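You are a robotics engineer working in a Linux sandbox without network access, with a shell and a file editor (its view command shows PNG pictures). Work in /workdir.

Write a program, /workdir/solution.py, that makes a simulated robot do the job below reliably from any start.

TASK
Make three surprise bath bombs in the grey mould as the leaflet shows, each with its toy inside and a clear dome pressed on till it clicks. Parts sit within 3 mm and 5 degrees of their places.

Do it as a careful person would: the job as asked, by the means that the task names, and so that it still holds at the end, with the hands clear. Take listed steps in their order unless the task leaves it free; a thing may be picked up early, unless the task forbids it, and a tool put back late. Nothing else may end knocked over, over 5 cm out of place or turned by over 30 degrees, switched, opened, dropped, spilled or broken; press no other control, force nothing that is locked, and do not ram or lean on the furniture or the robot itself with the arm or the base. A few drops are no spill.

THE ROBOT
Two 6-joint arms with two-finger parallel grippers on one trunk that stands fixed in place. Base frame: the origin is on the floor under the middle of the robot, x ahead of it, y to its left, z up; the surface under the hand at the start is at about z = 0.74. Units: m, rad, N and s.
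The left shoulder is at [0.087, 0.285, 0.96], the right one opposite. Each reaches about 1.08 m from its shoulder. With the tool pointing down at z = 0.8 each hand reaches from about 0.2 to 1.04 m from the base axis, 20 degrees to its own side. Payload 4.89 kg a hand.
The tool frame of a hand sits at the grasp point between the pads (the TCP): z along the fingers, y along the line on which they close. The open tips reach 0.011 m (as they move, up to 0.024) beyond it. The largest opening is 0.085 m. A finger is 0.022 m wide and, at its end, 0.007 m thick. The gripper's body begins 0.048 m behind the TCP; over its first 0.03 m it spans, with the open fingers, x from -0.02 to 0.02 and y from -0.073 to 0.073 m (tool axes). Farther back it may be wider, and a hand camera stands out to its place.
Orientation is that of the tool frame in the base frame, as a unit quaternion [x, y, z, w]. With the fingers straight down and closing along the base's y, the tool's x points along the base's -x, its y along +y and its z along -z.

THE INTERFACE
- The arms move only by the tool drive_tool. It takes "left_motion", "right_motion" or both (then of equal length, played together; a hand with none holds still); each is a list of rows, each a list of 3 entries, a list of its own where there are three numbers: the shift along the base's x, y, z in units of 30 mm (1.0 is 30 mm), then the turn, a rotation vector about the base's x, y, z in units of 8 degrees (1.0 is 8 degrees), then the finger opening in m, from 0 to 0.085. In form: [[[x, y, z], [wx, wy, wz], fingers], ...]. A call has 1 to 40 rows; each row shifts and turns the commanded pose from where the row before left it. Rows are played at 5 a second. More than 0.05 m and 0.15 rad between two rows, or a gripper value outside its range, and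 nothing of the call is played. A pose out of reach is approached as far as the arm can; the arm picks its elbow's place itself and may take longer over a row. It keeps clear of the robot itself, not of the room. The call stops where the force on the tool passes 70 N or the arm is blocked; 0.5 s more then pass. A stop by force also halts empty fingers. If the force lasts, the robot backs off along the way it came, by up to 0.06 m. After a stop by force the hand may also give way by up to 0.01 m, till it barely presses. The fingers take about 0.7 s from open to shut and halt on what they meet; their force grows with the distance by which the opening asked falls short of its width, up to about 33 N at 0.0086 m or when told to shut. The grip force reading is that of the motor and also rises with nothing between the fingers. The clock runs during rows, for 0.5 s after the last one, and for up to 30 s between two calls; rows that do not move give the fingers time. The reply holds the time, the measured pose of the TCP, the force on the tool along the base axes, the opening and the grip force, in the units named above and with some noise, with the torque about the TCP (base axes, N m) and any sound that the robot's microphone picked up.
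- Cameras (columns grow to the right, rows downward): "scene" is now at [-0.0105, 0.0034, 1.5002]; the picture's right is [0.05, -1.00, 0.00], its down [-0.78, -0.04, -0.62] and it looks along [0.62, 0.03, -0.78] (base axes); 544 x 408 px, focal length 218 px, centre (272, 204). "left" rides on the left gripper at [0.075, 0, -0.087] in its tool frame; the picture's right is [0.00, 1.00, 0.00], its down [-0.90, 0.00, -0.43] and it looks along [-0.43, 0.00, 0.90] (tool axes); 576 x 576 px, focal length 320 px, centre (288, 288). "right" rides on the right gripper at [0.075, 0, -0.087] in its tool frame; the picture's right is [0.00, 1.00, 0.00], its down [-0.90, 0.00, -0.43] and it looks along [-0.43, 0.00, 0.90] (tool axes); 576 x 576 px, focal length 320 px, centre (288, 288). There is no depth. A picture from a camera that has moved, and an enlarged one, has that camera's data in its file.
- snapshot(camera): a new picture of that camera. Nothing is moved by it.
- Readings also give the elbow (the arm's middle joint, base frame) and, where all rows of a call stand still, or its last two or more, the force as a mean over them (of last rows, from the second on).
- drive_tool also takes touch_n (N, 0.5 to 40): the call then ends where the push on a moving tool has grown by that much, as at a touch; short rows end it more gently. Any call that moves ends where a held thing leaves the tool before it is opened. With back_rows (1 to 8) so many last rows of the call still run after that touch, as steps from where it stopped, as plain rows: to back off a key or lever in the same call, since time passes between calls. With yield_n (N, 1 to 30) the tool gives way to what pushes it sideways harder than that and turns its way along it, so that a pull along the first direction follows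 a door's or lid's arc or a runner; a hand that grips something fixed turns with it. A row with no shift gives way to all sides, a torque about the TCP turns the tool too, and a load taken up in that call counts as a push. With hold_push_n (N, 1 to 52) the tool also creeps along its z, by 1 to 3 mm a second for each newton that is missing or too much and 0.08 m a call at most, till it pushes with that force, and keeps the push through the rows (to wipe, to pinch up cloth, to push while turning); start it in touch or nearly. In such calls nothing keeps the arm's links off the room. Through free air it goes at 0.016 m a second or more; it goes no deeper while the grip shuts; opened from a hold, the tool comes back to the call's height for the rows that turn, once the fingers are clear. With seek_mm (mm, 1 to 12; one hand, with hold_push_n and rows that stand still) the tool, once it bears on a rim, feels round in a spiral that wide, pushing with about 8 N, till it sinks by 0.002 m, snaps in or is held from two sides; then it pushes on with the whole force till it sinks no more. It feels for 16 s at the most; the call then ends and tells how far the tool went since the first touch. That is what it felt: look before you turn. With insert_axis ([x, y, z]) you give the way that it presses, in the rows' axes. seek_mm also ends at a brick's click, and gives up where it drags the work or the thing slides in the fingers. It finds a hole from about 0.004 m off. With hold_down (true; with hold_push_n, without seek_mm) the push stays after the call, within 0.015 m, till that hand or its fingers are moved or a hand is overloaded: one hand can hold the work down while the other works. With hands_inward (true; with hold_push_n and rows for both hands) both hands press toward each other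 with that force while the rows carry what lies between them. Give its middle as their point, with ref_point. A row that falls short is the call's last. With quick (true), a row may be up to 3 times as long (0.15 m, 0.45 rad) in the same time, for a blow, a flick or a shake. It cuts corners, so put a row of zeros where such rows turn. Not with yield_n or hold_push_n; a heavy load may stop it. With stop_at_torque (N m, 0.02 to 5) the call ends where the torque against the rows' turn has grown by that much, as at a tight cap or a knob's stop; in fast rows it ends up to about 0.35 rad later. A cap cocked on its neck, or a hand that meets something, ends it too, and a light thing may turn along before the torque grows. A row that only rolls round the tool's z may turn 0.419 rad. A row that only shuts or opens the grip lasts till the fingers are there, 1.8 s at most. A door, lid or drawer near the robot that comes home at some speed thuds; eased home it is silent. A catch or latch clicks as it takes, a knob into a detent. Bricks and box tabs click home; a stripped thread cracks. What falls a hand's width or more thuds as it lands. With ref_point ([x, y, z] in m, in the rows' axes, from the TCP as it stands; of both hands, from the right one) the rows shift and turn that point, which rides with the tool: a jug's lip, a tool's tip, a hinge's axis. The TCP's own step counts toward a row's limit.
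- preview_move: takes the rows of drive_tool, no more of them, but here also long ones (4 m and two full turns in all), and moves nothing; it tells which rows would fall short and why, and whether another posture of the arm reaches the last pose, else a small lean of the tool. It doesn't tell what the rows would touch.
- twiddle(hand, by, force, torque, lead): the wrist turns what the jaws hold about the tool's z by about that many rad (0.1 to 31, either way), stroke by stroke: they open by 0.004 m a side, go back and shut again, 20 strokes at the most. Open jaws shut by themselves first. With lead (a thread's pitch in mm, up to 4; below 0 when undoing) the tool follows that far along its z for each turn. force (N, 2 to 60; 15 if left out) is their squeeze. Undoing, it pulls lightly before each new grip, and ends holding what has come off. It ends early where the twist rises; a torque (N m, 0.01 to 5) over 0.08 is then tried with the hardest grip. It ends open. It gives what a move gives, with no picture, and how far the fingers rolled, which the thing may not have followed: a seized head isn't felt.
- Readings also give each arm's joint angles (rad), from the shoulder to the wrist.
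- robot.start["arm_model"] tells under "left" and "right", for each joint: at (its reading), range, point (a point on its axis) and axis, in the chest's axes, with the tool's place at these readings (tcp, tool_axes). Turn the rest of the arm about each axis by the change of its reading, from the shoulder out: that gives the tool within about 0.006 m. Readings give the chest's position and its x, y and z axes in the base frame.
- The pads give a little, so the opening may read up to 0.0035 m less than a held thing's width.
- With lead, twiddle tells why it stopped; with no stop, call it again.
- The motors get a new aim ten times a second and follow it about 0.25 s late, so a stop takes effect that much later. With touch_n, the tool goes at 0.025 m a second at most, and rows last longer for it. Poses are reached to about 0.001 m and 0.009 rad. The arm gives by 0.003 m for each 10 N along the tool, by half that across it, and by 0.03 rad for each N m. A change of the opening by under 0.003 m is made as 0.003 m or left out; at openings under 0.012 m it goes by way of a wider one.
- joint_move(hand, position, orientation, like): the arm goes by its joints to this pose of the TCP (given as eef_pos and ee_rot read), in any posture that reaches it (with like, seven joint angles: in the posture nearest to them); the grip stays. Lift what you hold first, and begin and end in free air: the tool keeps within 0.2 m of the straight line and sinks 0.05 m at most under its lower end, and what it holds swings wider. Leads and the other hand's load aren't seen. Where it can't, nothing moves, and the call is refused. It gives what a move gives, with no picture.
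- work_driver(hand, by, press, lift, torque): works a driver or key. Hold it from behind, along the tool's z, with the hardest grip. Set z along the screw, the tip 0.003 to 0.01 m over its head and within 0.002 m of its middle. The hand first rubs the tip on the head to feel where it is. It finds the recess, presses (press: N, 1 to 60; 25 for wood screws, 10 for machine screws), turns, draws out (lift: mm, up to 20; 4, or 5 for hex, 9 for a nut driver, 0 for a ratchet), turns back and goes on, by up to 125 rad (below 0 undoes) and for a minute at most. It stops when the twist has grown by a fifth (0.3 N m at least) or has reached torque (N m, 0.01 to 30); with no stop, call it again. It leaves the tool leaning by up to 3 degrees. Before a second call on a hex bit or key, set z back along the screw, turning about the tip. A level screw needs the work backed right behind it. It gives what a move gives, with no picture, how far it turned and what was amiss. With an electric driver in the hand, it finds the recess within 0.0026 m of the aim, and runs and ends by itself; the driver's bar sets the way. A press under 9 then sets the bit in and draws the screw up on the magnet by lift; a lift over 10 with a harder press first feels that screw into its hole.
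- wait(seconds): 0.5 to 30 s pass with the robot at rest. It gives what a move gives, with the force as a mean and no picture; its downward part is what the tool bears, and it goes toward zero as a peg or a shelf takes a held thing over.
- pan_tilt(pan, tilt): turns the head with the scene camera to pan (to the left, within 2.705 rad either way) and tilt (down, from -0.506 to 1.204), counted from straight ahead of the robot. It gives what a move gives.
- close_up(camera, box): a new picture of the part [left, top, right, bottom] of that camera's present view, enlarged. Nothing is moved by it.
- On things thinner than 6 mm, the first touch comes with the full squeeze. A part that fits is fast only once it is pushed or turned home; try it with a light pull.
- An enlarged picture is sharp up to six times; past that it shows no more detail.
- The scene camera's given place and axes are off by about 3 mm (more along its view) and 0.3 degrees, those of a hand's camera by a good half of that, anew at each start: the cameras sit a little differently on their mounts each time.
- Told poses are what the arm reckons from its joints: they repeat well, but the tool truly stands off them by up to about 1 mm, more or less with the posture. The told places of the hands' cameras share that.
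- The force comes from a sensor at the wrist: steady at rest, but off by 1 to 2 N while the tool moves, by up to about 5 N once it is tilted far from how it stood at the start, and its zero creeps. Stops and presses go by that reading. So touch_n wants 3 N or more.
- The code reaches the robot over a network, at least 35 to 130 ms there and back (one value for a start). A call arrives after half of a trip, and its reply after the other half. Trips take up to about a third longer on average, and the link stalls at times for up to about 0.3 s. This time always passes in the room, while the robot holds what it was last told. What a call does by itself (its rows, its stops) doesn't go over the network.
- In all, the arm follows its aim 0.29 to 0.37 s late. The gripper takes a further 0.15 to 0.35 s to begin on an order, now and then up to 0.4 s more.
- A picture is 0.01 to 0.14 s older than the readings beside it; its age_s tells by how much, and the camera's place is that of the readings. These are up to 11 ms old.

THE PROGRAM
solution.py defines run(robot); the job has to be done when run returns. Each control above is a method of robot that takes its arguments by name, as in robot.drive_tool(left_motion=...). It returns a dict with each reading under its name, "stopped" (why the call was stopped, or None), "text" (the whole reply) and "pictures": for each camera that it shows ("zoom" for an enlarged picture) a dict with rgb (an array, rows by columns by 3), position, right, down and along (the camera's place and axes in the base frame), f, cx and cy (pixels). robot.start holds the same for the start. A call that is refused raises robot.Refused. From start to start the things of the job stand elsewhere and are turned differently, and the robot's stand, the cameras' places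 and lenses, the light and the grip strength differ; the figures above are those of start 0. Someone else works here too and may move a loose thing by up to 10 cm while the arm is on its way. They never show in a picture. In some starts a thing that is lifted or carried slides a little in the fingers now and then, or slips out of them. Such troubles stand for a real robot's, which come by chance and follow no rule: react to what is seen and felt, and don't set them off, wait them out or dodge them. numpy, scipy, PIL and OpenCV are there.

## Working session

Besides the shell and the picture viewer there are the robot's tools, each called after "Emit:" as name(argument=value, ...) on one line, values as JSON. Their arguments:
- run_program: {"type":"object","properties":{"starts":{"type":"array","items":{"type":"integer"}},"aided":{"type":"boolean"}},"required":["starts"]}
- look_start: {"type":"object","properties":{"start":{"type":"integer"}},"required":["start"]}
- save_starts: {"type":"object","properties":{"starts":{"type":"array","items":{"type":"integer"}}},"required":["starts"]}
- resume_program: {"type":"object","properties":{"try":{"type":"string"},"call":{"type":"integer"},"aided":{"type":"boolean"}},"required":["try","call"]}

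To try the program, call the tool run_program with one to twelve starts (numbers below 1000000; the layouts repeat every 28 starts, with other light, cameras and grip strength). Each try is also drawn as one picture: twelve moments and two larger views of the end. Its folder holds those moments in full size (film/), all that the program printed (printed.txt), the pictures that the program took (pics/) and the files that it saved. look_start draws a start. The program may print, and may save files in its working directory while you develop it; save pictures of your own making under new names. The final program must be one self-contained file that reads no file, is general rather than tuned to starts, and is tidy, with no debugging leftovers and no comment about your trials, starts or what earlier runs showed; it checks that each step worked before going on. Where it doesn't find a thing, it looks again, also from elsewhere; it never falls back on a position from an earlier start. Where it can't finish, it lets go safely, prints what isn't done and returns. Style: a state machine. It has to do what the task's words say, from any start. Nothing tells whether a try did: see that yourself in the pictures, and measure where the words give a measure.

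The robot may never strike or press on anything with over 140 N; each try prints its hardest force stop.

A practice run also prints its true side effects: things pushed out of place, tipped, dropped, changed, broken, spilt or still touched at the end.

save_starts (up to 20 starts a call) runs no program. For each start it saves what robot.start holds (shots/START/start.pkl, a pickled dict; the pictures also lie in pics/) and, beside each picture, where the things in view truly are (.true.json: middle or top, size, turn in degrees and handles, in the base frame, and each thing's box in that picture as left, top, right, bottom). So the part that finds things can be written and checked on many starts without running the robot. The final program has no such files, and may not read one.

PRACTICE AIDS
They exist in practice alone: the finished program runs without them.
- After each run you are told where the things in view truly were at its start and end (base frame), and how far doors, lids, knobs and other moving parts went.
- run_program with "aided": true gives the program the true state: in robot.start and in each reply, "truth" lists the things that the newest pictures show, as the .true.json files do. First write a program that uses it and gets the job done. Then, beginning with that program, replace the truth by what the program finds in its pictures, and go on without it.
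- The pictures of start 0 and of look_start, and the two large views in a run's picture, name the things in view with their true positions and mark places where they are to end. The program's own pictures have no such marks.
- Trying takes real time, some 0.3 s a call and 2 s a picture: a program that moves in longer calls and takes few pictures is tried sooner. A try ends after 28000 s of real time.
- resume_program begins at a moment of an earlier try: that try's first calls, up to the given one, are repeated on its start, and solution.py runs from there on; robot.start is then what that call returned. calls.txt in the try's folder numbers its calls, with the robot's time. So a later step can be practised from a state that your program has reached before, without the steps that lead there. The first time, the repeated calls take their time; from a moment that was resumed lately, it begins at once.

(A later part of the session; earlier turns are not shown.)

```bash
cd /workdir; ls; ls runs | tail -5; wc -l src/*.py dev/*.py; cat dev/build.sh; cat dev/wrap.py
```

```text
data
dev
pics
runs
shots
solution.py
src
start0
011_start6
011_start7
011_start8
011_start9
012_start7
   375 src/1_shapes.py
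   346 src/2_vision.py
   346 src/3_hand.py
   397 src/4_job.py
    42 dev/base.py
    42 dev/fit_leaf.py
    22 dev/fit_mould.py
    20 dev/fit_pad.py
    46 dev/fit_rev.py
    69 dev/fit_rev2.py
    87 dev/fit_toy.py
    55 dev/geo.py
    16 dev/lib.py
    17 dev/sheet.py
    37 dev/stats.py
    20 dev/t_chart.py
    21 dev/t_dome.py
    11 dev/t_pad.py
    15 dev/t_round.py
    14 dev/t_toy.py
     6 dev/t_x.py
    69 dev/wrap.py
  2073 total
#!/bin/bash
cd /workdir
cat src/[0-9]*.py > solution.py
[ "$1" = final ] || cat dev/wrap.py >> solution.py
python3 -c "import ast;ast.parse(open('solution.py').read())" && python3 -m pyflakes solution.py 2>/dev/null | head; wc -l solution.py


# ======== practice logging (never part of the final file)
import pickle, time, sys, os
np.set_printoptions(precision=1, suppress=True, linewidth=200)
_LOG = open("log.txt", "w"); _ST = dict(t=0, truth=[], n=0, state="", job=None, last=None, calls=0)
def _log(*a): print("%4.0f #%d" % (_ST["t"], _ST["calls"]), *a, file=_LOG, flush=True)
_print = print
def print(*a, **k):
    if "file" not in k: _log("PRINT", *a); a = ("%.0f" % _ST["t"],) + a
    _print(*a, **k)
class _Spy:
    def __init__(s, r): s.r = r; s.start = r.start; s.Refused = r.Refused
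    def __getattr__(s, n):
        def call(**k):
            out = getattr(s.r, n)(**k); _ST["t"] = out.get("time_s", _ST["t"]); _ST["calls"] += 1
            if out.get("truth") is not None: _ST["truth"] = out["truth"]
            if n == "drive_tool":
                h = "left" if "left_motion" in k else "right"; _ST["last"] = out
                snd = [l for l in out["text"].splitlines() if l.startswith("heard")]
                if out["stopped"] or snd or "touch_n" in k and _ST["state"] != "grasp":
                    _log("   drive", np.array(out[h + "_eef_pos"]) * 1000, "F", out[h + "_contact_force"], "w %.1f" % (out[h + "_width"] * 1000), (out["stopped"] or "")[:110], snd or "")
            return out
        return call
def _true(shape, pose):
    key = {LOWER: "lower", UPPER: "upper", DOME: "mould dome", DUCK: "duck", FISH: "fish", FROG: "frog", MOULD: "cup mould"}.get(shape)
    T = [t for t in _ST["truth"] if key and key in t["name"]]
    if not T: return ""
    c = pose(Z * 10.5 if isinstance(shape, Toy) else Z * 8.75 if shape is MOULD else shape.centre); t = min(T, key=lambda t: norm(np.array(t["centre"]) * 1000 - c))
    return "err %s true t%s y%s" % (c - np.array(t["centre"]) * 1000, t.get("tilt"), t.get("yaw"))
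def _save(tag, views, shape, pose, screens=()):
    ims = []
    for v in views:
        im = np.uint8(v.rgb * 255 * (0.6 + 0.4 * v.clear[..., None]))
        for p in v.project(v.outline(shape, pose, screens)[0]): cv2.circle(im, (int(p[0] * 16), int(p[1] * 16)), 18, (255, 0, 255), -1, cv2.LINE_AA, 4)
        ims.append(im)
    _ST["n"] += 1; cv2.imwrite("f%03d_%s.jpg" % (_ST["n"], tag), np.hstack(ims)[..., ::-1]); return "f%03d" % _ST["n"]
_depth = [0]
def _wrapfit(f, get):
    def g(*a, **k):
        _depth[0] += 1
        try: fit = f(*a, **k)
        finally: _depth[0] -= 1
        shape, views, screens = get(*a, **k)
        if not _depth[0] and not isinstance(shape, Gripper):
            _log("   fit", _save(_ST["state"], views, shape, fit.pose, screens), type(shape).__name__, fit.pose.p, "t%.1f y%.1f s%.2f" % (fit.pose.tilt, fit.pose.yaw, fit.support), _true(shape, fit.pose))
        return fit
    return g
refine = _wrapfit(refine, lambda shape, pose, views, slack, reaches=0, screens=(), **k: (shape, views, screens))
measure_round = _wrapfit(measure_round, lambda thing, near, views, screens=(), **k: (thing.shape, views, screens))
measure_toy = _wrapfit(measure_toy, lambda thing, near, views, screens=(), **k: (thing.shape, views, screens))
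def _state(name):
    f = getattr(Job, name)
    def g(self, *a, **k):
        _ST["state"] = name
        if name not in ("next_step",): _log(name.upper(), self.part.name if self.step else "", ("w %.1f" % self.hand.width) if self.step else "")
        if name == "grasp":
            t = self.part.pose @ self.grip.hold.pose.inverse()
            _log("   tool", t.p, "lean %.0f roll %.0f open %d width %.0f room %.1f" % (angle_between(t.axis, -Z), self.hand.wrist(t)[1], self.grip.opening, self.grip.hold.width, room_cost(self.scene, t, self.grip.hold, self.grip.opening, self.part)), "turning" if self.grip.put_down else "")
        if name == "set_in": _log("   goal", a[0].p, "lean %.1f" % angle_between(a[0].axis, -Z), "held", self.hand.held.pose.p, "planned", self.grip.hold.pose.p)
        out = f(self, *a, **k)
        if name == "calibrate": _log("   offsets", self.left.camera_offset, self.right.camera_offset, "back", self.scene.back, [(p.name[:8], p.pose and p.pose.p.round()) for p in self.scene.parts])
        return out
    setattr(Job, name, g)
for _n in ("survey calibrate next_step locate approach grasp put_down aim set_in check press recover finish search search_mould").split():
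    if hasattr(Job, _n): _state(_n)
_run = run
def run(robot):
    t0 = time.time(); _run(_Spy(robot)); _print("real %.0f s" % (time.time() - t0))
```

```bash
cd /workdir; cat src/1_shapes.py
```

```text
"""Makes three surprise bath bombs in the grey mould.

The hand cameras find each part by its colour and measure it by fitting its shape to the
edges in close-ups. The left hand sets the shells, the right hand the toys and the domes.
Lengths are in mm and angles in degrees.
"""
from collections import Counter, namedtuple
from functools import cached_property, lru_cache
from itertools import product

import cv2
import numpy as np
from scipy import ndimage
from scipy.spatial.transform import Rotation

TABLE = 740.0
X, Y, Z = np.eye(3)


# ---------------------------------------------------------------- geometry

def norm(v):
    return np.linalg.norm(v, axis=-1)


def unit(v):
    v = np.asarray(v, float)
    return v / (norm(v)[..., None] + 1e-12)


def turn(axis, angle):
    return Rotation.from_rotvec(np.radians(angle) * unit(axis)).as_matrix()


def turn_vector(R):
    return np.degrees(Rotation.from_matrix(R).as_rotvec())


def angle_between(a, b):
    return float(np.degrees(np.arccos(np.clip(unit(a) @ unit(b), -1, 1))))


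def swing(a, b):
    """The shortest rotation that takes direction a to direction b."""
    return turn(np.cross(a, b) + 1e-9 * X, angle_between(a, b))


def across(direction):
    """Two unit vectors that make a right-handed frame with the direction."""
    first = unit(np.cross(direction, (0.31, 0.53, 0.79)))
    return first, np.cross(unit(direction), first)


def wrap(angle):
    return (angle + 180) % 360 - 180


def circle(radius, centre=(0, 0, 0), count=48):
    """Points and tangents of a level circle."""
    a = np.linspace(0, 2 * np.pi, count, endpoint=False)
    out = np.stack([np.cos(a), np.sin(a), 0 * a], 1)
    return centre + radius * out, np.cross(Z, out)


def segment(a, b, count):
    """Points and tangents of a straight line."""
    return np.linspace(a, b, count + 2)[1:-1], np.tile(unit(np.subtract(b, a)), (count, 1))


def rectangle(half_x, half_y, z, count):
    corners = [(sx * half_x, sy * half_y, z) for sx, sy in ((1, 1), (-1, 1), (-1, -1), (1, -1))]
    return joined([segment(corners[i - 1], corners[i], count) for i in range(4)])


def joined(pairs):
    return tuple(np.concatenate(column) for column in zip(*pairs))


def along_loop(corners, step):
    """Evenly spaced points round a closed polygon, with the side that each lies on."""
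    corners = np.asarray(corners, float)
    sides = np.roll(corners, -1, 0) - corners
    ends = np.cumsum(norm(sides))
    s = np.arange(0, ends[-1], step)
    i = np.searchsorted(ends, s, side="right")
    return corners[i] + unit(sides[i]) * (s - ends[i] + norm(sides[i]))[:, None], sides[i]


def box_distance(points, low, high):
    d = np.maximum(np.subtract(low, points), np.subtract(points, high))
    return norm(np.maximum(d, 0)) + np.minimum(d.max(-1), 0)


class Pose:
    """Position and rotation of a frame; calling it maps points out of that frame."""

    def __init__(self, p=(0, 0, 0), R=np.eye(3)):
        self.p, self.R = np.array(p, float), R

    def __call__(self, points):
        return np.asarray(points, float) @ self.R.T + self.p

    def __matmul__(self, other):
        return Pose(self(other.p), self.R @ other.R)

    def local(self, points):
        return (np.asarray(points, float) - self.p) @ self.R

    def inverse(self):
        return Pose(-self.p @ self.R, self.R.T)

    def moved(self, shift):
        return Pose(self.p + shift, self.R)

    def turned(self, R, pivot):
        return Pose(pivot + R @ (self.p - pivot), R @ self.R)

    @property
    def axis(self):
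        return self.R[:, 2]

    @property
    def tilt(self):
        return angle_between(self.axis, Z)

    @property
    def yaw(self):
        level = swing(self.axis, Z) @ self.R
        return float(np.degrees(np.arctan2(level[1, 0], level[0, 0])))


# ---------------------------------------------------------------- shapes
# A shape has its origin at the middle of its foot. outline(eye) gives the points and
# tangents of the edges seen from there, distance(points) how far points lie outside it.

class Round:
    """A body of revolution, given by its section as (radius, height) corners."""

    def __init__(self, section, creases=(), rim=None):
        self.section, self.creases, self.rim = np.array(section, float), creases, rim
        self.radius, self.height = self.section.max(0)
        self.centre = Z * self.height / 2
        self.skin = np.concatenate([circle(r, Z * z, 96)[0] for r, z in section if r > 0])
        self.cloud = self.skin[::4]

    @cached_property
    def _field(self):
        solid = np.zeros((800, 800), np.uint8)
        for side in (1, -1):
            corners = np.round((self.section * (side, 1) + (80, 50)) * 5).astype(np.int32)
            cv2.fillPoly(solid, [corners], 1)
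        return (ndimage.distance_transform_edt(1 - solid) - ndimage.distance_transform_edt(solid)) / 5

    def distance(self, points):
        at = np.stack([points[..., 2] + 50, norm(points[..., :2]) + 80]) * 5
        row, column = np.clip(at + 0.5, 0, 799).astype(int)
        return self._field[row, column]

    def outline(self, eye):
        sight = unit(self.centre - eye)
        rays = self.skin - eye
        flat = rays @ np.transpose(across(sight)) / (rays @ sight)[:, None]
        hull = cv2.convexHull(np.float32(flat * 1000), returnPoints=False)[:, 0]
        points, tangents = along_loop(self.skin[hull], 2.0)
        edges = [(points, unit(tangents))]
        for r, z in self.creases:
            points, tangents = circle(r, Z * z)
            seen = ~shaded(self, points, eye)
            edges.append((points[seen], tangents[seen]))
        if self.rim:
            r, thickness = self.rim
            points, tangents = circle(r, Z * thickness, 60)
            out = unit(np.cross(tangents, points - eye)) * thickness
            edges += [(points + out, tangents), (points - out, tangents)]
        return joined(edges)


class Toy:
    """A figure of ellipsoids (centre, radii, pitch, of the body's colour), paired where y > 0."""

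    HALF = np.array([11.5, 8.5])
    SHOULDER, height, radius = 12.0, 21.0, 14.5
    centre = Z * 10
    cloud = np.array(list(product((-11.5, 0, 11.5), (-8.5, 0, 8.5), (0, 6, 12)))
                     + list(product((-7, 7), (-7, 7), (21,))), float)

    def __init__(self, shift, blobs):
        blobs = [((x + shift, y * side, z), *rest) for (x, y, z), *rest in blobs
                 for side in ((1, -1) if y else (1,))]
        self.centres = np.array([b[0] for b in blobs], float)
        self.squeeze = np.array([turn(Y, b[2]).T / np.array(b[1])[:, None] for b in blobs])
        self.coloured = np.array([b[3] for b in blobs])

    def distance(self, points):
        return np.minimum(box_distance(points, (*-self.HALF, 0), (*self.HALF, self.SHOULDER)),
                          box_distance(points, (-8, -7.5, 0), (8, 7.5, self.height)))

    def outline(self, eye):
        edges = []
        for i, (centre, squeeze) in enumerate(zip(self.centres, self.squeeze)):
            stretch, seen_from = np.linalg.inv(squeeze), squeeze @ (eye - centre)
            frame = stretch @ np.transpose([*across(seen_from), unit(seen_from)])
            lift = 1 / norm(seen_from)
            points, tangents = circle(np.sqrt(1 - lift ** 2), Z * lift, int(8 + 3 * np.linalg.norm(stretch)))
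            edges.append((points @ frame.T + centre, unit(tangents @ frame.T), np.full(len(points), i)))
        points, tangents, owner = joined(edges)
        start = (points - self.centres[:, None]) @ self.squeeze.transpose(0, 2, 1)
        way = (eye - points) @ self.squeeze.transpose(0, 2, 1)
        nearest = np.clip(-(start * way).sum(-1) / (way * way).sum(-1), 0, 1)
        covered = norm(start + nearest[..., None] * way) < 1.03
        covered[owner, np.arange(len(owner))] = False
        seen = ~covered.any(0)
        return points[seen], tangents[seen]

    def paint(self, origins, way):
        """Whether parallel rays from these origins meet the body's colour first."""
        start = (origins - self.centres[:, None]) @ self.squeeze.transpose(0, 2, 1)
        way = (self.squeeze @ way)[:, None]
        a, b = (way * way).sum(-1), (start * way).sum(-1)
        root = b * b - a * ((start * start).sum(-1) - 1)
        depth = np.where(root > 0, (-b - np.sqrt(np.abs(root))) / a, np.inf)
        return (root > 0).any(0) & self.coloured[depth.argmin(0)]

    @cached_property
    def portraits(self):
        """The toy's colour patch from all round: view axes, the patch's middle, the patch."""
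        i = np.arange(360) + 0.5
        z, a = 1 - i / 180, i * np.pi * (3 - 5 ** 0.5)
        ways = np.stack([np.sqrt(1 - z * z) * np.cos(a), np.sqrt(1 - z * z) * np.sin(a), z], 1)
        frames, middles, patches = [], [], []
        for way in ways:
            frame = np.transpose([*across(way), way])
            grid = PATCH @ frame.T
            middle = self.centre + grid[self.paint(self.centre + grid, way)].mean(0)
            frames.append(frame)
            middles.append(middle)
            patches.append(soften(self.paint(middle + grid, way)))
        return np.array(frames), np.array(middles), np.array(patches)


class Mould:
    """The plate with three cups; a dot of colour lies before each."""

    HALF, TOP, FLOOR, RING = np.array([125.0, 46.0]), 11.5, 7.5, 17.5
    CUPS = [np.array([x, 6.0, 0.0]) for x in (-80, 0, 80)]
    DOTS = [np.array([x, -35.0, 12.0]) for x in (-80, 0, 80)]
    centre, radius = Z * TOP, 135.0
    _edges = joined([rectangle(*HALF, TOP, 30)] + [circle(7.5, dot, 20) for dot in DOTS]
                    + [circle(22.4, cup + Z * 17.5, 40) for cup in CUPS])

    def outline(self, eye):
        return self._edges

    def distance(self, points):
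        r = np.min([norm((points - cup)[..., :2]) for cup in self.CUPS], 0)
        plate = box_distance(points, (*-self.HALF, -20), (*self.HALF, self.TOP))
        ring = box_distance(np.stack([r, points[..., 2]], -1), (22.4, 0), (25.4, self.RING))
        return np.minimum(np.maximum(plate, np.minimum(22.4 - r, points[..., 2] - self.FLOOR)), ring)


class Board:
    HALF, TOP = np.array([100.0, 132.0]), 7.5
    centre, radius = Z * TOP, 166.0

    def outline(self, eye):
        return rectangle(*self.HALF, self.TOP, 30)

    def distance(self, points):
        return box_distance(points, (*-self.HALF, -20), (*self.HALF, self.TOP))


class Gripper:
    """The hand at one opening, in the tool frame."""

    centre = np.zeros(3)

    def __init__(self, opening):
        a, t = opening / 2, tip_reach(opening)
        fingers = [(-11, 11, [(a, t), (a + 7, t), (a + 7, t - 38), (a, t - 38)]),
                   (-9, 9, [(a + 7, t - 6), (a + 14.5, t - 6), (a + 14.5, t - 45), (a + 7, t - 45)]),
                   (-19, 19, [(a, t - 39), (a + 16, t - 38), (min(a + 34, 73), t - 52),
                              (73, -80), (73, -97), (6, -97)])]
        self.prisms = [(x0, x1, np.multiply(section, (side, 1))) for x0, x1, section in fingers for side in (1, -1)]
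        self.prisms += [(x0, x1, [(-y, z0), (y, z0), (y, z1), (-y, z1)]) for x0, x1, y, z0, z1 in (
            (-16, 16, 35, -56, -108),       # palm
            (38, 102, 15, -88, -130),       # camera
            (-55, -27, 18, -90, -130),      # connector
            (-38, 38, 38, -104, -230))]     # body and wrist
        self.opening, self.tip = opening, t

    @property
    def in_view(self):
        """The corners of each piece that the hand's own camera sees."""
        return [np.array([(x, *corner) for x in (x0, x1) for corner in section])
                for x0, x1, section in self.prisms[:7]]

    @cached_property
    def cloud(self):
        points = []
        for i, (x0, x1, section) in enumerate(self.prisms):
            step = 7 if i < 4 else 16
            loop = np.concatenate([section, along_loop(section, step)[0], [np.mean(section, 0)]])
            points += [np.insert(loop, 0, x, 1) for x in np.linspace(x0, x1, 2 + int((x1 - x0) / step))]
        return np.concatenate(points)

    def outline(self, eye):
        """The edges of the two pads that stand out best; their corners are rounded."""
        edges, t, r = [], self.tip, 4.75
        a = np.linspace(0.1, 1.5, 8)
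        for side in (1, -1):
            y = side * (self.opening / 2 + 0.3)
            near = np.array([11 - r + r * np.cos(np.pi / 6), y, t - r / 2])
            edges += [segment((-11, y, t - r), (-11, y, t - 26), 16),
                      segment((r - 11, y, t), (11 - r, y, t), 12),
                      segment(near + Y * side * 0.5, near + Y * side * 6.5, 10),
                      (np.stack([r - 11 - r * np.cos(a), y + 0 * a, t - r + r * np.sin(a)], 1),
                       np.stack([np.sin(a), 0 * a, np.cos(a)], 1))]
        return joined(edges)


def tip_reach(opening):
    """How far the fingertips stand beyond the tool point."""
    return 11 + (np.sqrt(57.15 ** 2 - (opening / 2 - 4.9) ** 2) - 43) * 0.94


@lru_cache(maxsize=None)
def gripper(opening):
    return Gripper(opening)


def shaded(shape, points, eye):
    """Which points the shape hides from the eye, all in the shape's frame."""
    steps = np.geomspace(1, 110, 22)[:, None, None]
    return (shape.distance(points + steps * unit(eye - points)) < -0.35).any(0)


def soften(patch):
    side = int(len(PATCH) ** 0.5)
    return cv2.GaussianBlur(np.float32(patch).reshape(side, side), (0, 0), 0.7).ravel()


PATCH = np.array([(u, v, 0) for v, u in product(np.linspace(-16, 16, 41), repeat=2)])
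BOWL = [(0, 0), (12, 0), (15.5, 2), (17.7, 4), (19.6, 6), (20.9, 8), (22.1, 10), (23, 12),
        (23.45, 14), (24, 16), (24, 24)]
LOWER = Round(BOWL + [(18.5, 24), (17.2, 27.5), (15, 27.5), (15, 12), (0, 12)],
              creases=[(24, 24), (14.9, 27.5), (14.9, 12)])
UPPER = Round([(r, 24 - z) for r, z in BOWL] + [(19.5, 0), (15, 4), (15, 12), (0, 12)],
              creases=[(24, 0), (19.5, 0)])
DOME = Round([(0, 0), (27.4, 0), (28.7, 1.3), (27.2, 2.6), (27.2, 29), (26.5, 35), (23.2, 42),
              (17.2, 47.4), (8.5, 50), (0, 51)], rim=(27.4, 1.3))
DUCK = Toy(-1, [((0, 0, 6), (11, 8.5, 6), 0, True), ((5, 0, 15.5), (5.5, 5.5, 5.5), 0, True),
                ((-8.5, 0, 10.5), (4, 3.5, 2.5), 40, True), ((10.6, 0, 14.6), (3.4, 3, 1.35), 0, False),
                ((8.2, 3.8, 17.3), (1, 1, 1), 0, False)])
FISH = Toy(2, [((1, 0, 9), (9.5, 7.5, 8.5), 0, True), ((0, 0, 17.6), (5.5, 1.5, 3.9), 0, True),
               ((-10.5, 0, 12.55), (4.5, 1.5, 3), 40, True), ((-10.5, 0, 6.6), (4.5, 1.5, 3), -40, True),
               ((-1, 5.1, 1.5), (4, 4, 1.3), 0, True), ((7, 5, 11.5), (1.1, 1.1, 1.1), 0, False)])
FROG = Toy(-1, [((0, 0, 7), (10, 8.5, 7), 0, True), ((5, 0, 13), (7, 8, 5), 0, True),
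                ((-3, 7, 4), (5.5, 2.5, 4), 0, True), ((8, 6, 1.5), (3, 2, 1.5), 0, True),
                ((6, 4.5, 18.3), (2.8, 2.8, 2.8), 0, False), ((7.9, 4.6, 18.4), (1.3, 1.3, 1.3), 0, False)])
MOULD, BOARD = Mould(), Board()


class Thing:
    """Something on the table, with the pose in which it was last seen."""

    def __init__(self, name, shape, colour=None, pose=None):
        self.name, self.shape, self.colour, self.pose = name, shape, colour, pose

    @property
    def centre(self):
        return self.pose(self.shape.centre)

    def distance(self, points):
        return self.shape.distance(self.pose.local(points))
```

```bash
cd /workdir; cat src/2_vision.py
```

```text
# ---------------------------------------------------------------- pictures

# Hue, its tolerance, least and greatest saturation.
COLOURS = {
    "pink": (342, 12, 0.28, 0.68), "blue": (212, 20, 0.28, 0.85), "green": (122, 25, 0.22, 0.62),
    "yellow": (52, 8, 0.38, 0.78), "purple": (272, 25, 0.17, 0.45), "white": (0, 360, -1, 0.17),
    "duck": (46, 10, 0.72, 2), "fish": (22, 9, 0.60, 2), "frog": (120, 28, 0.40, 2),
    "wood": (38, 14, 0.17, 0.52)}
TONE = np.float32([[0.6, 0.6, 0.6], [1.4, -1.4, 0], [0.8, 0.8, -1.6]])

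Fit = namedtuple("Fit", "pose support")


def sample(image, pixels):
    flat = np.float32(pixels).reshape(-1, pixels.shape[-2], 2)
    values = cv2.remap(image, flat, None, cv2.INTER_LINEAR, borderMode=cv2.BORDER_REPLICATE)
    return values.reshape(pixels.shape[:-1] + image.shape[2:])


def likeness(rgb, colour):
    """From 0 to 1: how well each pixel matches a named colour."""
    hsv = cv2.cvtColor(rgb.reshape(1, -1, 3), cv2.COLOR_RGB2HSV).reshape(rgb.shape)
    hue, tolerance, least, greatest = COLOURS[colour]
    margins = [(tolerance - np.abs(wrap(hsv[..., 0] - hue))) / 5, (hsv[..., 1] - least) / 0.08,
               (greatest - hsv[..., 1]) / 0.08, (hsv[..., 2] - (0.3 if colour == "white" else 0.09)) / 0.05]
    return np.clip(0.5 + np.min(margins, 0), 0, 1)


class View:
    """One picture of a hand camera, with that hand's fingers masked out."""

    def __init__(self, picture, tool, opening, offset=np.zeros(3)):
        u, _, vt = np.linalg.svd(np.array([picture[k] for k in ("right", "down", "along")], float))
        self.axes, self.tool = u @ vt, tool
        self.eye = np.array(picture["position"]) * 1000 + tool.R @ offset
        self.f, self.middle = picture["f"], np.array([picture["cx"], picture["cy"]]) - 0.5
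        self.rgb = cv2.GaussianBlur(np.float32(picture["rgb"]) / 255, (0, 0), 0.6)
        self.size = np.array(self.rgb.shape[1::-1])
        self.clear = np.zeros(self.rgb.shape[:2], np.float32)
        self.clear[3:-3, 3:-3] = 1
        for corners in Gripper(opening).in_view if opening is not None else ():
            hull = cv2.convexHull(np.int32(self.project(tool(corners))))
            cv2.fillConvexPoly(self.clear, hull, 0)
            cv2.polylines(self.clear, [hull], True, 0, int(2 + self.f / 60))

    def project(self, points):
        q = (points - self.eye) @ self.axes.T
        return q[..., :2] / np.maximum(q[..., 2:], 1) * self.f + self.middle

    def shows(self, points):
        return sample(self.clear, self.project(points)) > 0.99

    def colours(self, points):
        return sample(self.rgb, self.project(points))

    @cached_property
    def tone(self):
        return cv2.GaussianBlur(np.sqrt(self.rgb) @ TONE.T, (0, 0), 0.8)

    @cached_property
    def least_edge(self):
        """The least change across an edge that stands out from the grain."""
        return max(0.012, 2.2 * float(np.median(norm(self.tone[3::4, ::4] - self.tone[:-3:4, ::4]))))

    def outline(self, shape, pose, screens=()):
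        """The shape's visible edge points and their normals, in the base frame."""
        points, tangents = shape.outline(pose.local(self.eye))
        points = pose(points)
        seen = self.shows(points)
        for thing in screens:
            seen &= ~shaded(thing.shape, thing.pose.local(points), thing.pose.local(self.eye))
        return points[seen], unit(np.cross(tangents @ pose.R.T, points - self.eye))[seen]

    def edges(self, points, normals, reach):
        """For each point, the way along its normal to the best edge, and how sure that edge is."""
        pixels = self.project(points)
        per_mm = self.project(points + normals) - pixels
        pixel = 1 / np.median(norm(per_mm))
        reach = max(reach, 2 * pixel)
        step = max(pixel / 2, reach / 30)
        gap, count = int(np.ceil(max(1.2 * pixel, 0.2) / step)), int(reach / step) + 1
        t = np.arange(-count - gap, count + gap + 1) * step
        line = pixels[:, None] + t[:, None] * per_mm[:, None]
        aside = (per_mm[:, ::-1] * (1, -1) * max(pixel, 0.2))[:, None]
        tones = sum(sample(self.tone, line + k * aside) for k in (-2, -1, 0, 1, 2)) / 5
        change, t = norm(tones[:, 2 * gap:] - tones[:, :-2 * gap]), t[gap + 1:-gap - 1]
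        before, at, after = change[:, :-2], change[:, 1:-1], change[:, 2:]
        worth = ((at >= before) & (at > after)) * at / (at + 5 * self.least_edge) * np.exp(-(t / reach) ** 2)
        best = np.arange(len(points)), worth.argmax(1)
        before, at, after = before[best], at[best], after[best]
        offset = t[best[1]] + step * np.clip((before - after) / (2 * (before + after - 2 * at) - 1e-9), -1, 1)
        return offset, np.clip(at / self.least_edge - 0.7, 0, 1) * (worth[best] > 0)

    def slide(self, points, normals, reach):
        """The shift across the line of sight that lays these edge points best on the picture's."""
        middle = points.mean(0)
        step = max(0.5, reach / 20, 0.8 * norm(middle - self.eye) / self.f)
        ticks = np.arange(-reach, reach + step / 2, step)
        shifts = np.array(list(product(ticks, ticks))) @ np.array(across(middle - self.eye))
        moves = (self.project(middle + shifts) - self.project(middle))[:, None]
        inner, outer = (sample(self.tone, self.project(points + s * step * normals) + moves) for s in (-1, 1))
        change = norm(inner - outer)
        return shifts[(change / (change + 4 * self.least_edge)).mean(1).argmax()]


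def triangulate(views, points, guess):
    """The point nearest to the lines from each view's eye through its point."""
    A, b = np.eye(3) * 1e-3, guess * 1e-3
    for view, point in zip(views, points):
        way = unit(point - view.eye)
        flat = np.eye(3) - np.outer(way, way)
        A, b = A + flat, b + flat @ point
    return np.linalg.solve(A, b)


def slide_onto(shape, pose, views, reach, screens=()):
    """Shifts a pose till the shape's outline lies on the edges in each view."""
    centre, used, points = pose(shape.centre), [], []
    for view in views:
        edge, normals = view.outline(shape, pose, screens)
        if len(edge) > 15:
            used.append(view)
            points.append(centre + view.slide(edge[::2], normals[::2], reach))
    return pose.moved(triangulate(used, points, centre) - centre)


def refine(shape, pose, views, slack, reaches=(2.5, 1.5, 1.0, 0.6, 0.6), screens=(), frame=np.eye(3),
           anchor=None):
    """Fits a shape to the edges in the views.

    slack holds how far it may lie from the anchor pose along and about the frame's axes. The
    fit's support is the share of the outline that lies on an edge.
    """
    anchor, count = anchor or pose, 6 + 3 * len(views)
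    spread = np.r_[slack, np.full(count - 6, 0.4 if len(views) > 1 else 1e-3)]
    drift, support = np.zeros((len(views), 3)), 0.0
    for reach in reaches:
        centre, rows, offsets, sureness = pose(shape.centre), [], [], []
        for i, view in enumerate(views):
            points, normals = view.outline(shape, pose.moved(drift[i]), screens)
            if len(points) < 15:
                continue
            offset, sure = view.edges(points, normals, reach)
            row = np.zeros((len(points), count))
            row[:, :3], row[:, 6 + 3 * i:9 + 3 * i] = normals @ frame, normals
            row[:, 3:6] = np.radians(np.cross(points - centre, normals)) @ frame
            rows.append(row)
            offsets.append(offset)
            sureness.append(sure)
        if not rows:
            return Fit(pose, 0.0)
        rows, offsets, sureness = map(np.concatenate, (rows, offsets, sureness))
        off_anchor = np.r_[(centre - anchor(shape.centre)) @ frame, turn_vector(pose.R @ anchor.R.T) @ frame,
                           drift.ravel()]
        pixel = np.mean([norm(centre - view.eye) / view.f for view in views])
        change = np.zeros(count)
        for scale in np.maximum(reach * np.array([0.6, 0.35, 0.25]), 0.4 * pixel):
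            weight = sureness / (1 + ((offsets - rows @ change) / scale) ** 2) * 600 * len(views) / len(rows)
            change = np.linalg.solve(rows.T * weight @ rows + np.diag(spread ** -2.0),
                                     rows.T * weight @ offsets - off_anchor / spread ** 2)
        pose = pose.turned(turn(frame @ change[3:6], norm(change[3:6])), centre).moved(frame @ change[:3])
        drift += change[6:].reshape(-1, 3)
        support = float(np.mean(sureness * (np.abs(offsets - rows @ change) < max(0.3, 0.8 * pixel))))
    return Fit(pose, support)


def colour_share(thing, pose, views, screens=()):
    """How much of what lies just inside the thing's outline has its colour."""
    shares, centre = [], pose(thing.shape.centre)
    for view in views:
        points, _ = view.outline(thing.shape, pose, screens)
        points = centre + 0.75 * (points - centre)
        if len(points):
            shares += list(likeness(view.colours(points), thing.colour)[view.shows(points)])
    return float(np.mean(shares)) if shares else 0.0


def measure_round(thing, near, views, screens=()):
    """The pose of a shell or dome near a point; one that fits badly upright is tried tipped over."""
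    shape, upright = thing.shape, Pose(near - thing.shape.centre)
    best = Fit(upright, 0.0)
    tips = [(tip, bearing) for tip, step in ((0, 360), (25, 60), (180, 360), (90, 30), (140, 60))
            for bearing in range(0, 360, step)]
    for tip, bearing in tips:
        start = slide_onto(shape, upright.turned(turn(turn(Z, bearing) @ X, tip), near), views, 14, screens)
        for reaches in ((1.5, 1.5, 1, 0.6, 0.6), (4, 3, 2, 1.5, 1, 0.6, 0.6)):
            fit = refine(shape, start, views, (4, 4, 4, 15, 15, 15), reaches, screens)
            if fit.support > best.support + 0.01:
                best = fit
        if best.support > 0.8:
            break
    if thing.colour and colour_share(thing, best.pose, views, screens) < 0.3:
        return Fit(upright, 0.0)
    return best


def toy_patches(thing, view, near):
    """The toy's colour patch in a view at each roll: its middle, the axes and the patches."""
    middle = near
    for size in (1.7, 1.2, 1.2):
        way = unit(middle - view.eye)
        frame = np.transpose([*across(way), way])
        points = middle + size * PATCH @ frame.T
        weights = likeness(view.colours(points), thing.colour) * view.shows(points)
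        labels, count = ndimage.label(ndimage.binary_dilation(weights.reshape(41, 41) > 0.5))
        if not count:
            return None
        weights *= labels.ravel() == 1 + np.argmax(ndimage.sum(weights, labels.ravel(), np.arange(count) + 1))
        middle = weights @ points / weights.sum()
    frames = np.array([frame @ turn(Z, roll) for roll in range(0, 360, 10)])
    patches = likeness(view.colours(middle + PATCH @ frames.transpose(0, 2, 1)), thing.colour)
    return middle, frames, np.array([soften(patch) for patch in patches])


def measure_toy(thing, near, views, screens=()):
    """The pose of a toy that may lie any way up, from its colour patch and then its edges."""
    shape = thing.shape
    for _ in range(2):
        seen = [toy_patches(thing, view, near) for view in views]
        if any(s is None for s in seen):
            return Fit(Pose(near - shape.centre), 0.0)
        near = triangulate(views, [s[0] for s in seen], near)
    frames, middles, portraits = shape.portraits
    turns = (seen[0][1][None] @ frames.transpose(0, 2, 1)[:, None]).reshape(-1, 3, 3)
    mismatch, chosen = 0, []
    for _, axes, patches in seen:
        table = (portraits ** 2).sum(1)[:, None] + (patches ** 2).sum(1) - 2 * portraits @ patches.T
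        way = (axes[0][:, 2] @ turns @ frames[:, :, 2].T).argmax(1)
        roll = (np.einsum("nij,nj->ni", turns, frames[way, :, 0]) @ axes[:, :, 0].T).argmax(1)
        mismatch = mismatch + table[way, roll]
        chosen.append(way)
    fits, tried = [], []
    for i in np.argsort(mismatch)[:200]:
        if all(np.trace(turns[i].T @ R) < 2.7 for R in tried) and len(tried) < 4:
            tried.append(turns[i])
            origins = [s[0] - turns[i] @ middles[way[i]] for s, way in zip(seen, chosen)]
            start = Pose(triangulate(views, origins, np.mean(origins, 0)), turns[i])
            fits.append(refine(shape, start, views, (3, 3, 3, 15, 15, 15), (2, 1.5, 1, 1, 0.6, 0.6), screens))
    return max(fits, key=lambda fit: fit.support)


def camera_error(view, opening):
    """Where the camera truly sits, from how it sees its own pads: (offset, support)."""
    hand, fits = Gripper(opening), []
    for depth in (-5, 0, 5):
        start = slide_onto(hand, view.tool.moved(depth * unit(view.tool.p - view.eye)), [view], 6)
        fits.append(refine(hand, start, [view], (4, 4, 4, 0.01, 0.01, 0.01), (2, 1.5, 1, 0.7, 0.7), anchor=view.tool))
    pose, support = max(fits, key=lambda fit: fit.support)
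    return -view.tool.local(pose.p), support


class Chart:
    """Pictures resampled as a map of one level plane, a cell to the millimetre."""

    LOW, HIGH = np.array([330, -660]), np.array([880, 660])
    CELLS = np.stack(np.meshgrid(*map(np.arange, LOW, HIGH), indexing="ij"), -1).astype(np.float32)

    def __init__(self, views, z):
        points = np.insert(self.CELLS, 2, z, -1)
        self.rgb, nearest = np.zeros(points.shape, np.float32), np.full(points.shape[:2], np.inf)
        for view in views:
            pixels, distance = view.project(points), norm(points - view.eye)
            better = (sample(view.clear, pixels) > 0.99) & (distance < np.minimum(nearest, 1.8 * (view.eye[2] - z)))
            self.rgb[better], nearest[better] = sample(view.rgb, pixels)[better], distance[better]
        self.seen = np.float32(np.isfinite(nearest))

    @staticmethod
    def shifted(layer, by):
        """The layer as read at an offset from each cell."""
        return cv2.warpAffine(layer, np.float32([[1, 0, -by[1]], [0, 1, -by[0]]]), layer.shape[::-1])

    def mean_in_ring(self, layer, inner, outer):
        r = np.hypot(*np.ogrid[-outer:outer + 1, -outer:outer + 1])
        kernel = np.float32((r >= inner) & (r <= outer))
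        return cv2.filter2D(layer * self.seen, -1, kernel / kernel.sum(), borderType=cv2.BORDER_CONSTANT)

    def blobs(self, colour, inner, outer):
        """How well each cell is the middle of a spot of that colour and size."""
        layer = likeness(self.rgb, colour)
        around = self.mean_in_ring(layer + 0.6 * (1 - self.seen), outer, outer + 6)
        return self.mean_in_ring(layer, 0, inner) - 1.5 * around

    def rims(self, radius):
        """How well each cell is the middle of a thin, pale ring."""
        pale = np.log(self.rgb[..., 2] + 0.03) - 0.6 * np.log(self.rgb[..., 0] + 0.03)
        inside, total = cv2.erode(self.seen, np.ones((13, 13))), 0
        for bearing in range(0, 180, 15):
            out, along, _ = turn(Z, bearing).T
            line = sum(self.shifted(pale, k * along) for k in (-3, -1, 1, 3)) / 4
            ridge = line - np.maximum(self.shifted(line, 3.5 * out), self.shifted(line, -3.5 * out))
            ridge = np.clip((ridge - 0.01) / 0.05, 0, 1) * inside
            ridge = np.max([self.shifted(ridge, k * out) * (1 - 0.1 * abs(k)) for k in range(-3, 4)], 0)
            total = total + self.shifted(ridge, radius * out) + self.shifted(ridge, -radius * out)
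        return total / 24

    def peaks(self, score, least, spacing, count):
        """The best places of a score, as (score, (x, y))."""
        found, score = [], score.copy()
        while len(found) < count and score.max() > least:
            cell = np.unravel_index(score.argmax(), score.shape)
            found.append((float(score[cell]), self.LOW + np.array(cell, float)))
            cv2.circle(score, (int(cell[1]), int(cell[0])), spacing, -1, -1)
        return found

    def match(self, terms, yaws, allowed):
        """The best level pose for a pattern of (colour, points, weight), and its score."""
        layers = {colour: cv2.blur(likeness(self.rgb, colour) * self.seen, (7, 7))[::3, ::3].copy()
                  for colour, _, _ in terms}
        best = Fit(None, -np.inf)
        for yaw in yaws:
            score = sum(self.shifted(layers[colour], turn(Z, yaw) @ point / 3) * (weight / len(points))
                        for colour, points, weight in terms for point in points)
            score[~allowed[::3, ::3]] = -np.inf
            cell = np.unravel_index(score.argmax(), score.shape)
            if score[cell] > best.support:
                best = Fit(Pose((*(self.LOW + 3 * np.array(cell)), TABLE), turn(Z, yaw)), float(score[cell]))
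        return best


def find_board(chart, views, side):
    terms = [("wood", rectangle(*(BOARD.HALF - 6), 0, 6)[0], 1), ("wood", rectangle(*(BOARD.HALF + 6), 0, 6)[0], -1)]
    pose, score = chart.match(terms, range(-12, 13, 3), side * chart.CELLS[..., 1] > 60)
    return refine(BOARD, pose, views, (5, 5, 0.01, 0.01, 0.01, 4), (6, 4, 3)).pose if score > 0.4 else None


def find_mould(chart, allowed):
    terms = [("white", rectangle(*(MOULD.HALF - 6), 0, 4)[0], 0.4),
             ("white", rectangle(*(MOULD.HALF + 7), 0, 4)[0], -0.4)]
    terms += [(colour, [dot], 0.2) for (colour, _, _), dot in zip(RECIPE, MOULD.DOTS)]
    pose, score = chart.match(terms, range(0, 360, 4), allowed)
    return pose if score > 0.42 else None


def find_leaflet_foot(chart, beyond):
    """The x at which the pale leaflet begins behind the boards."""
    pale = np.median(chart.rgb[:, np.abs(chart.CELLS[0, :, 1]) < 170, 1], 1)
    rise = ndimage.uniform_filter1d(pale, 5)[6:] - ndimage.uniform_filter1d(pale, 5)[:-6]
    x = chart.CELLS[3:-3, 0, 0]
    return float(x[np.argmax(np.where((x > beyond + 5) & (x < beyond + 45), rise, -1))])


# What the leaflet shows for each cup: lower shell (as the dot), toy, upper shell.
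RECIPE = [("pink", "duck", "white"), ("blue", "fish", "yellow"), ("green", "frog", "purple")]
TOYS = {"duck": DUCK, "fish": FISH, "frog": FROG}
TOY_HEADING = -30
```

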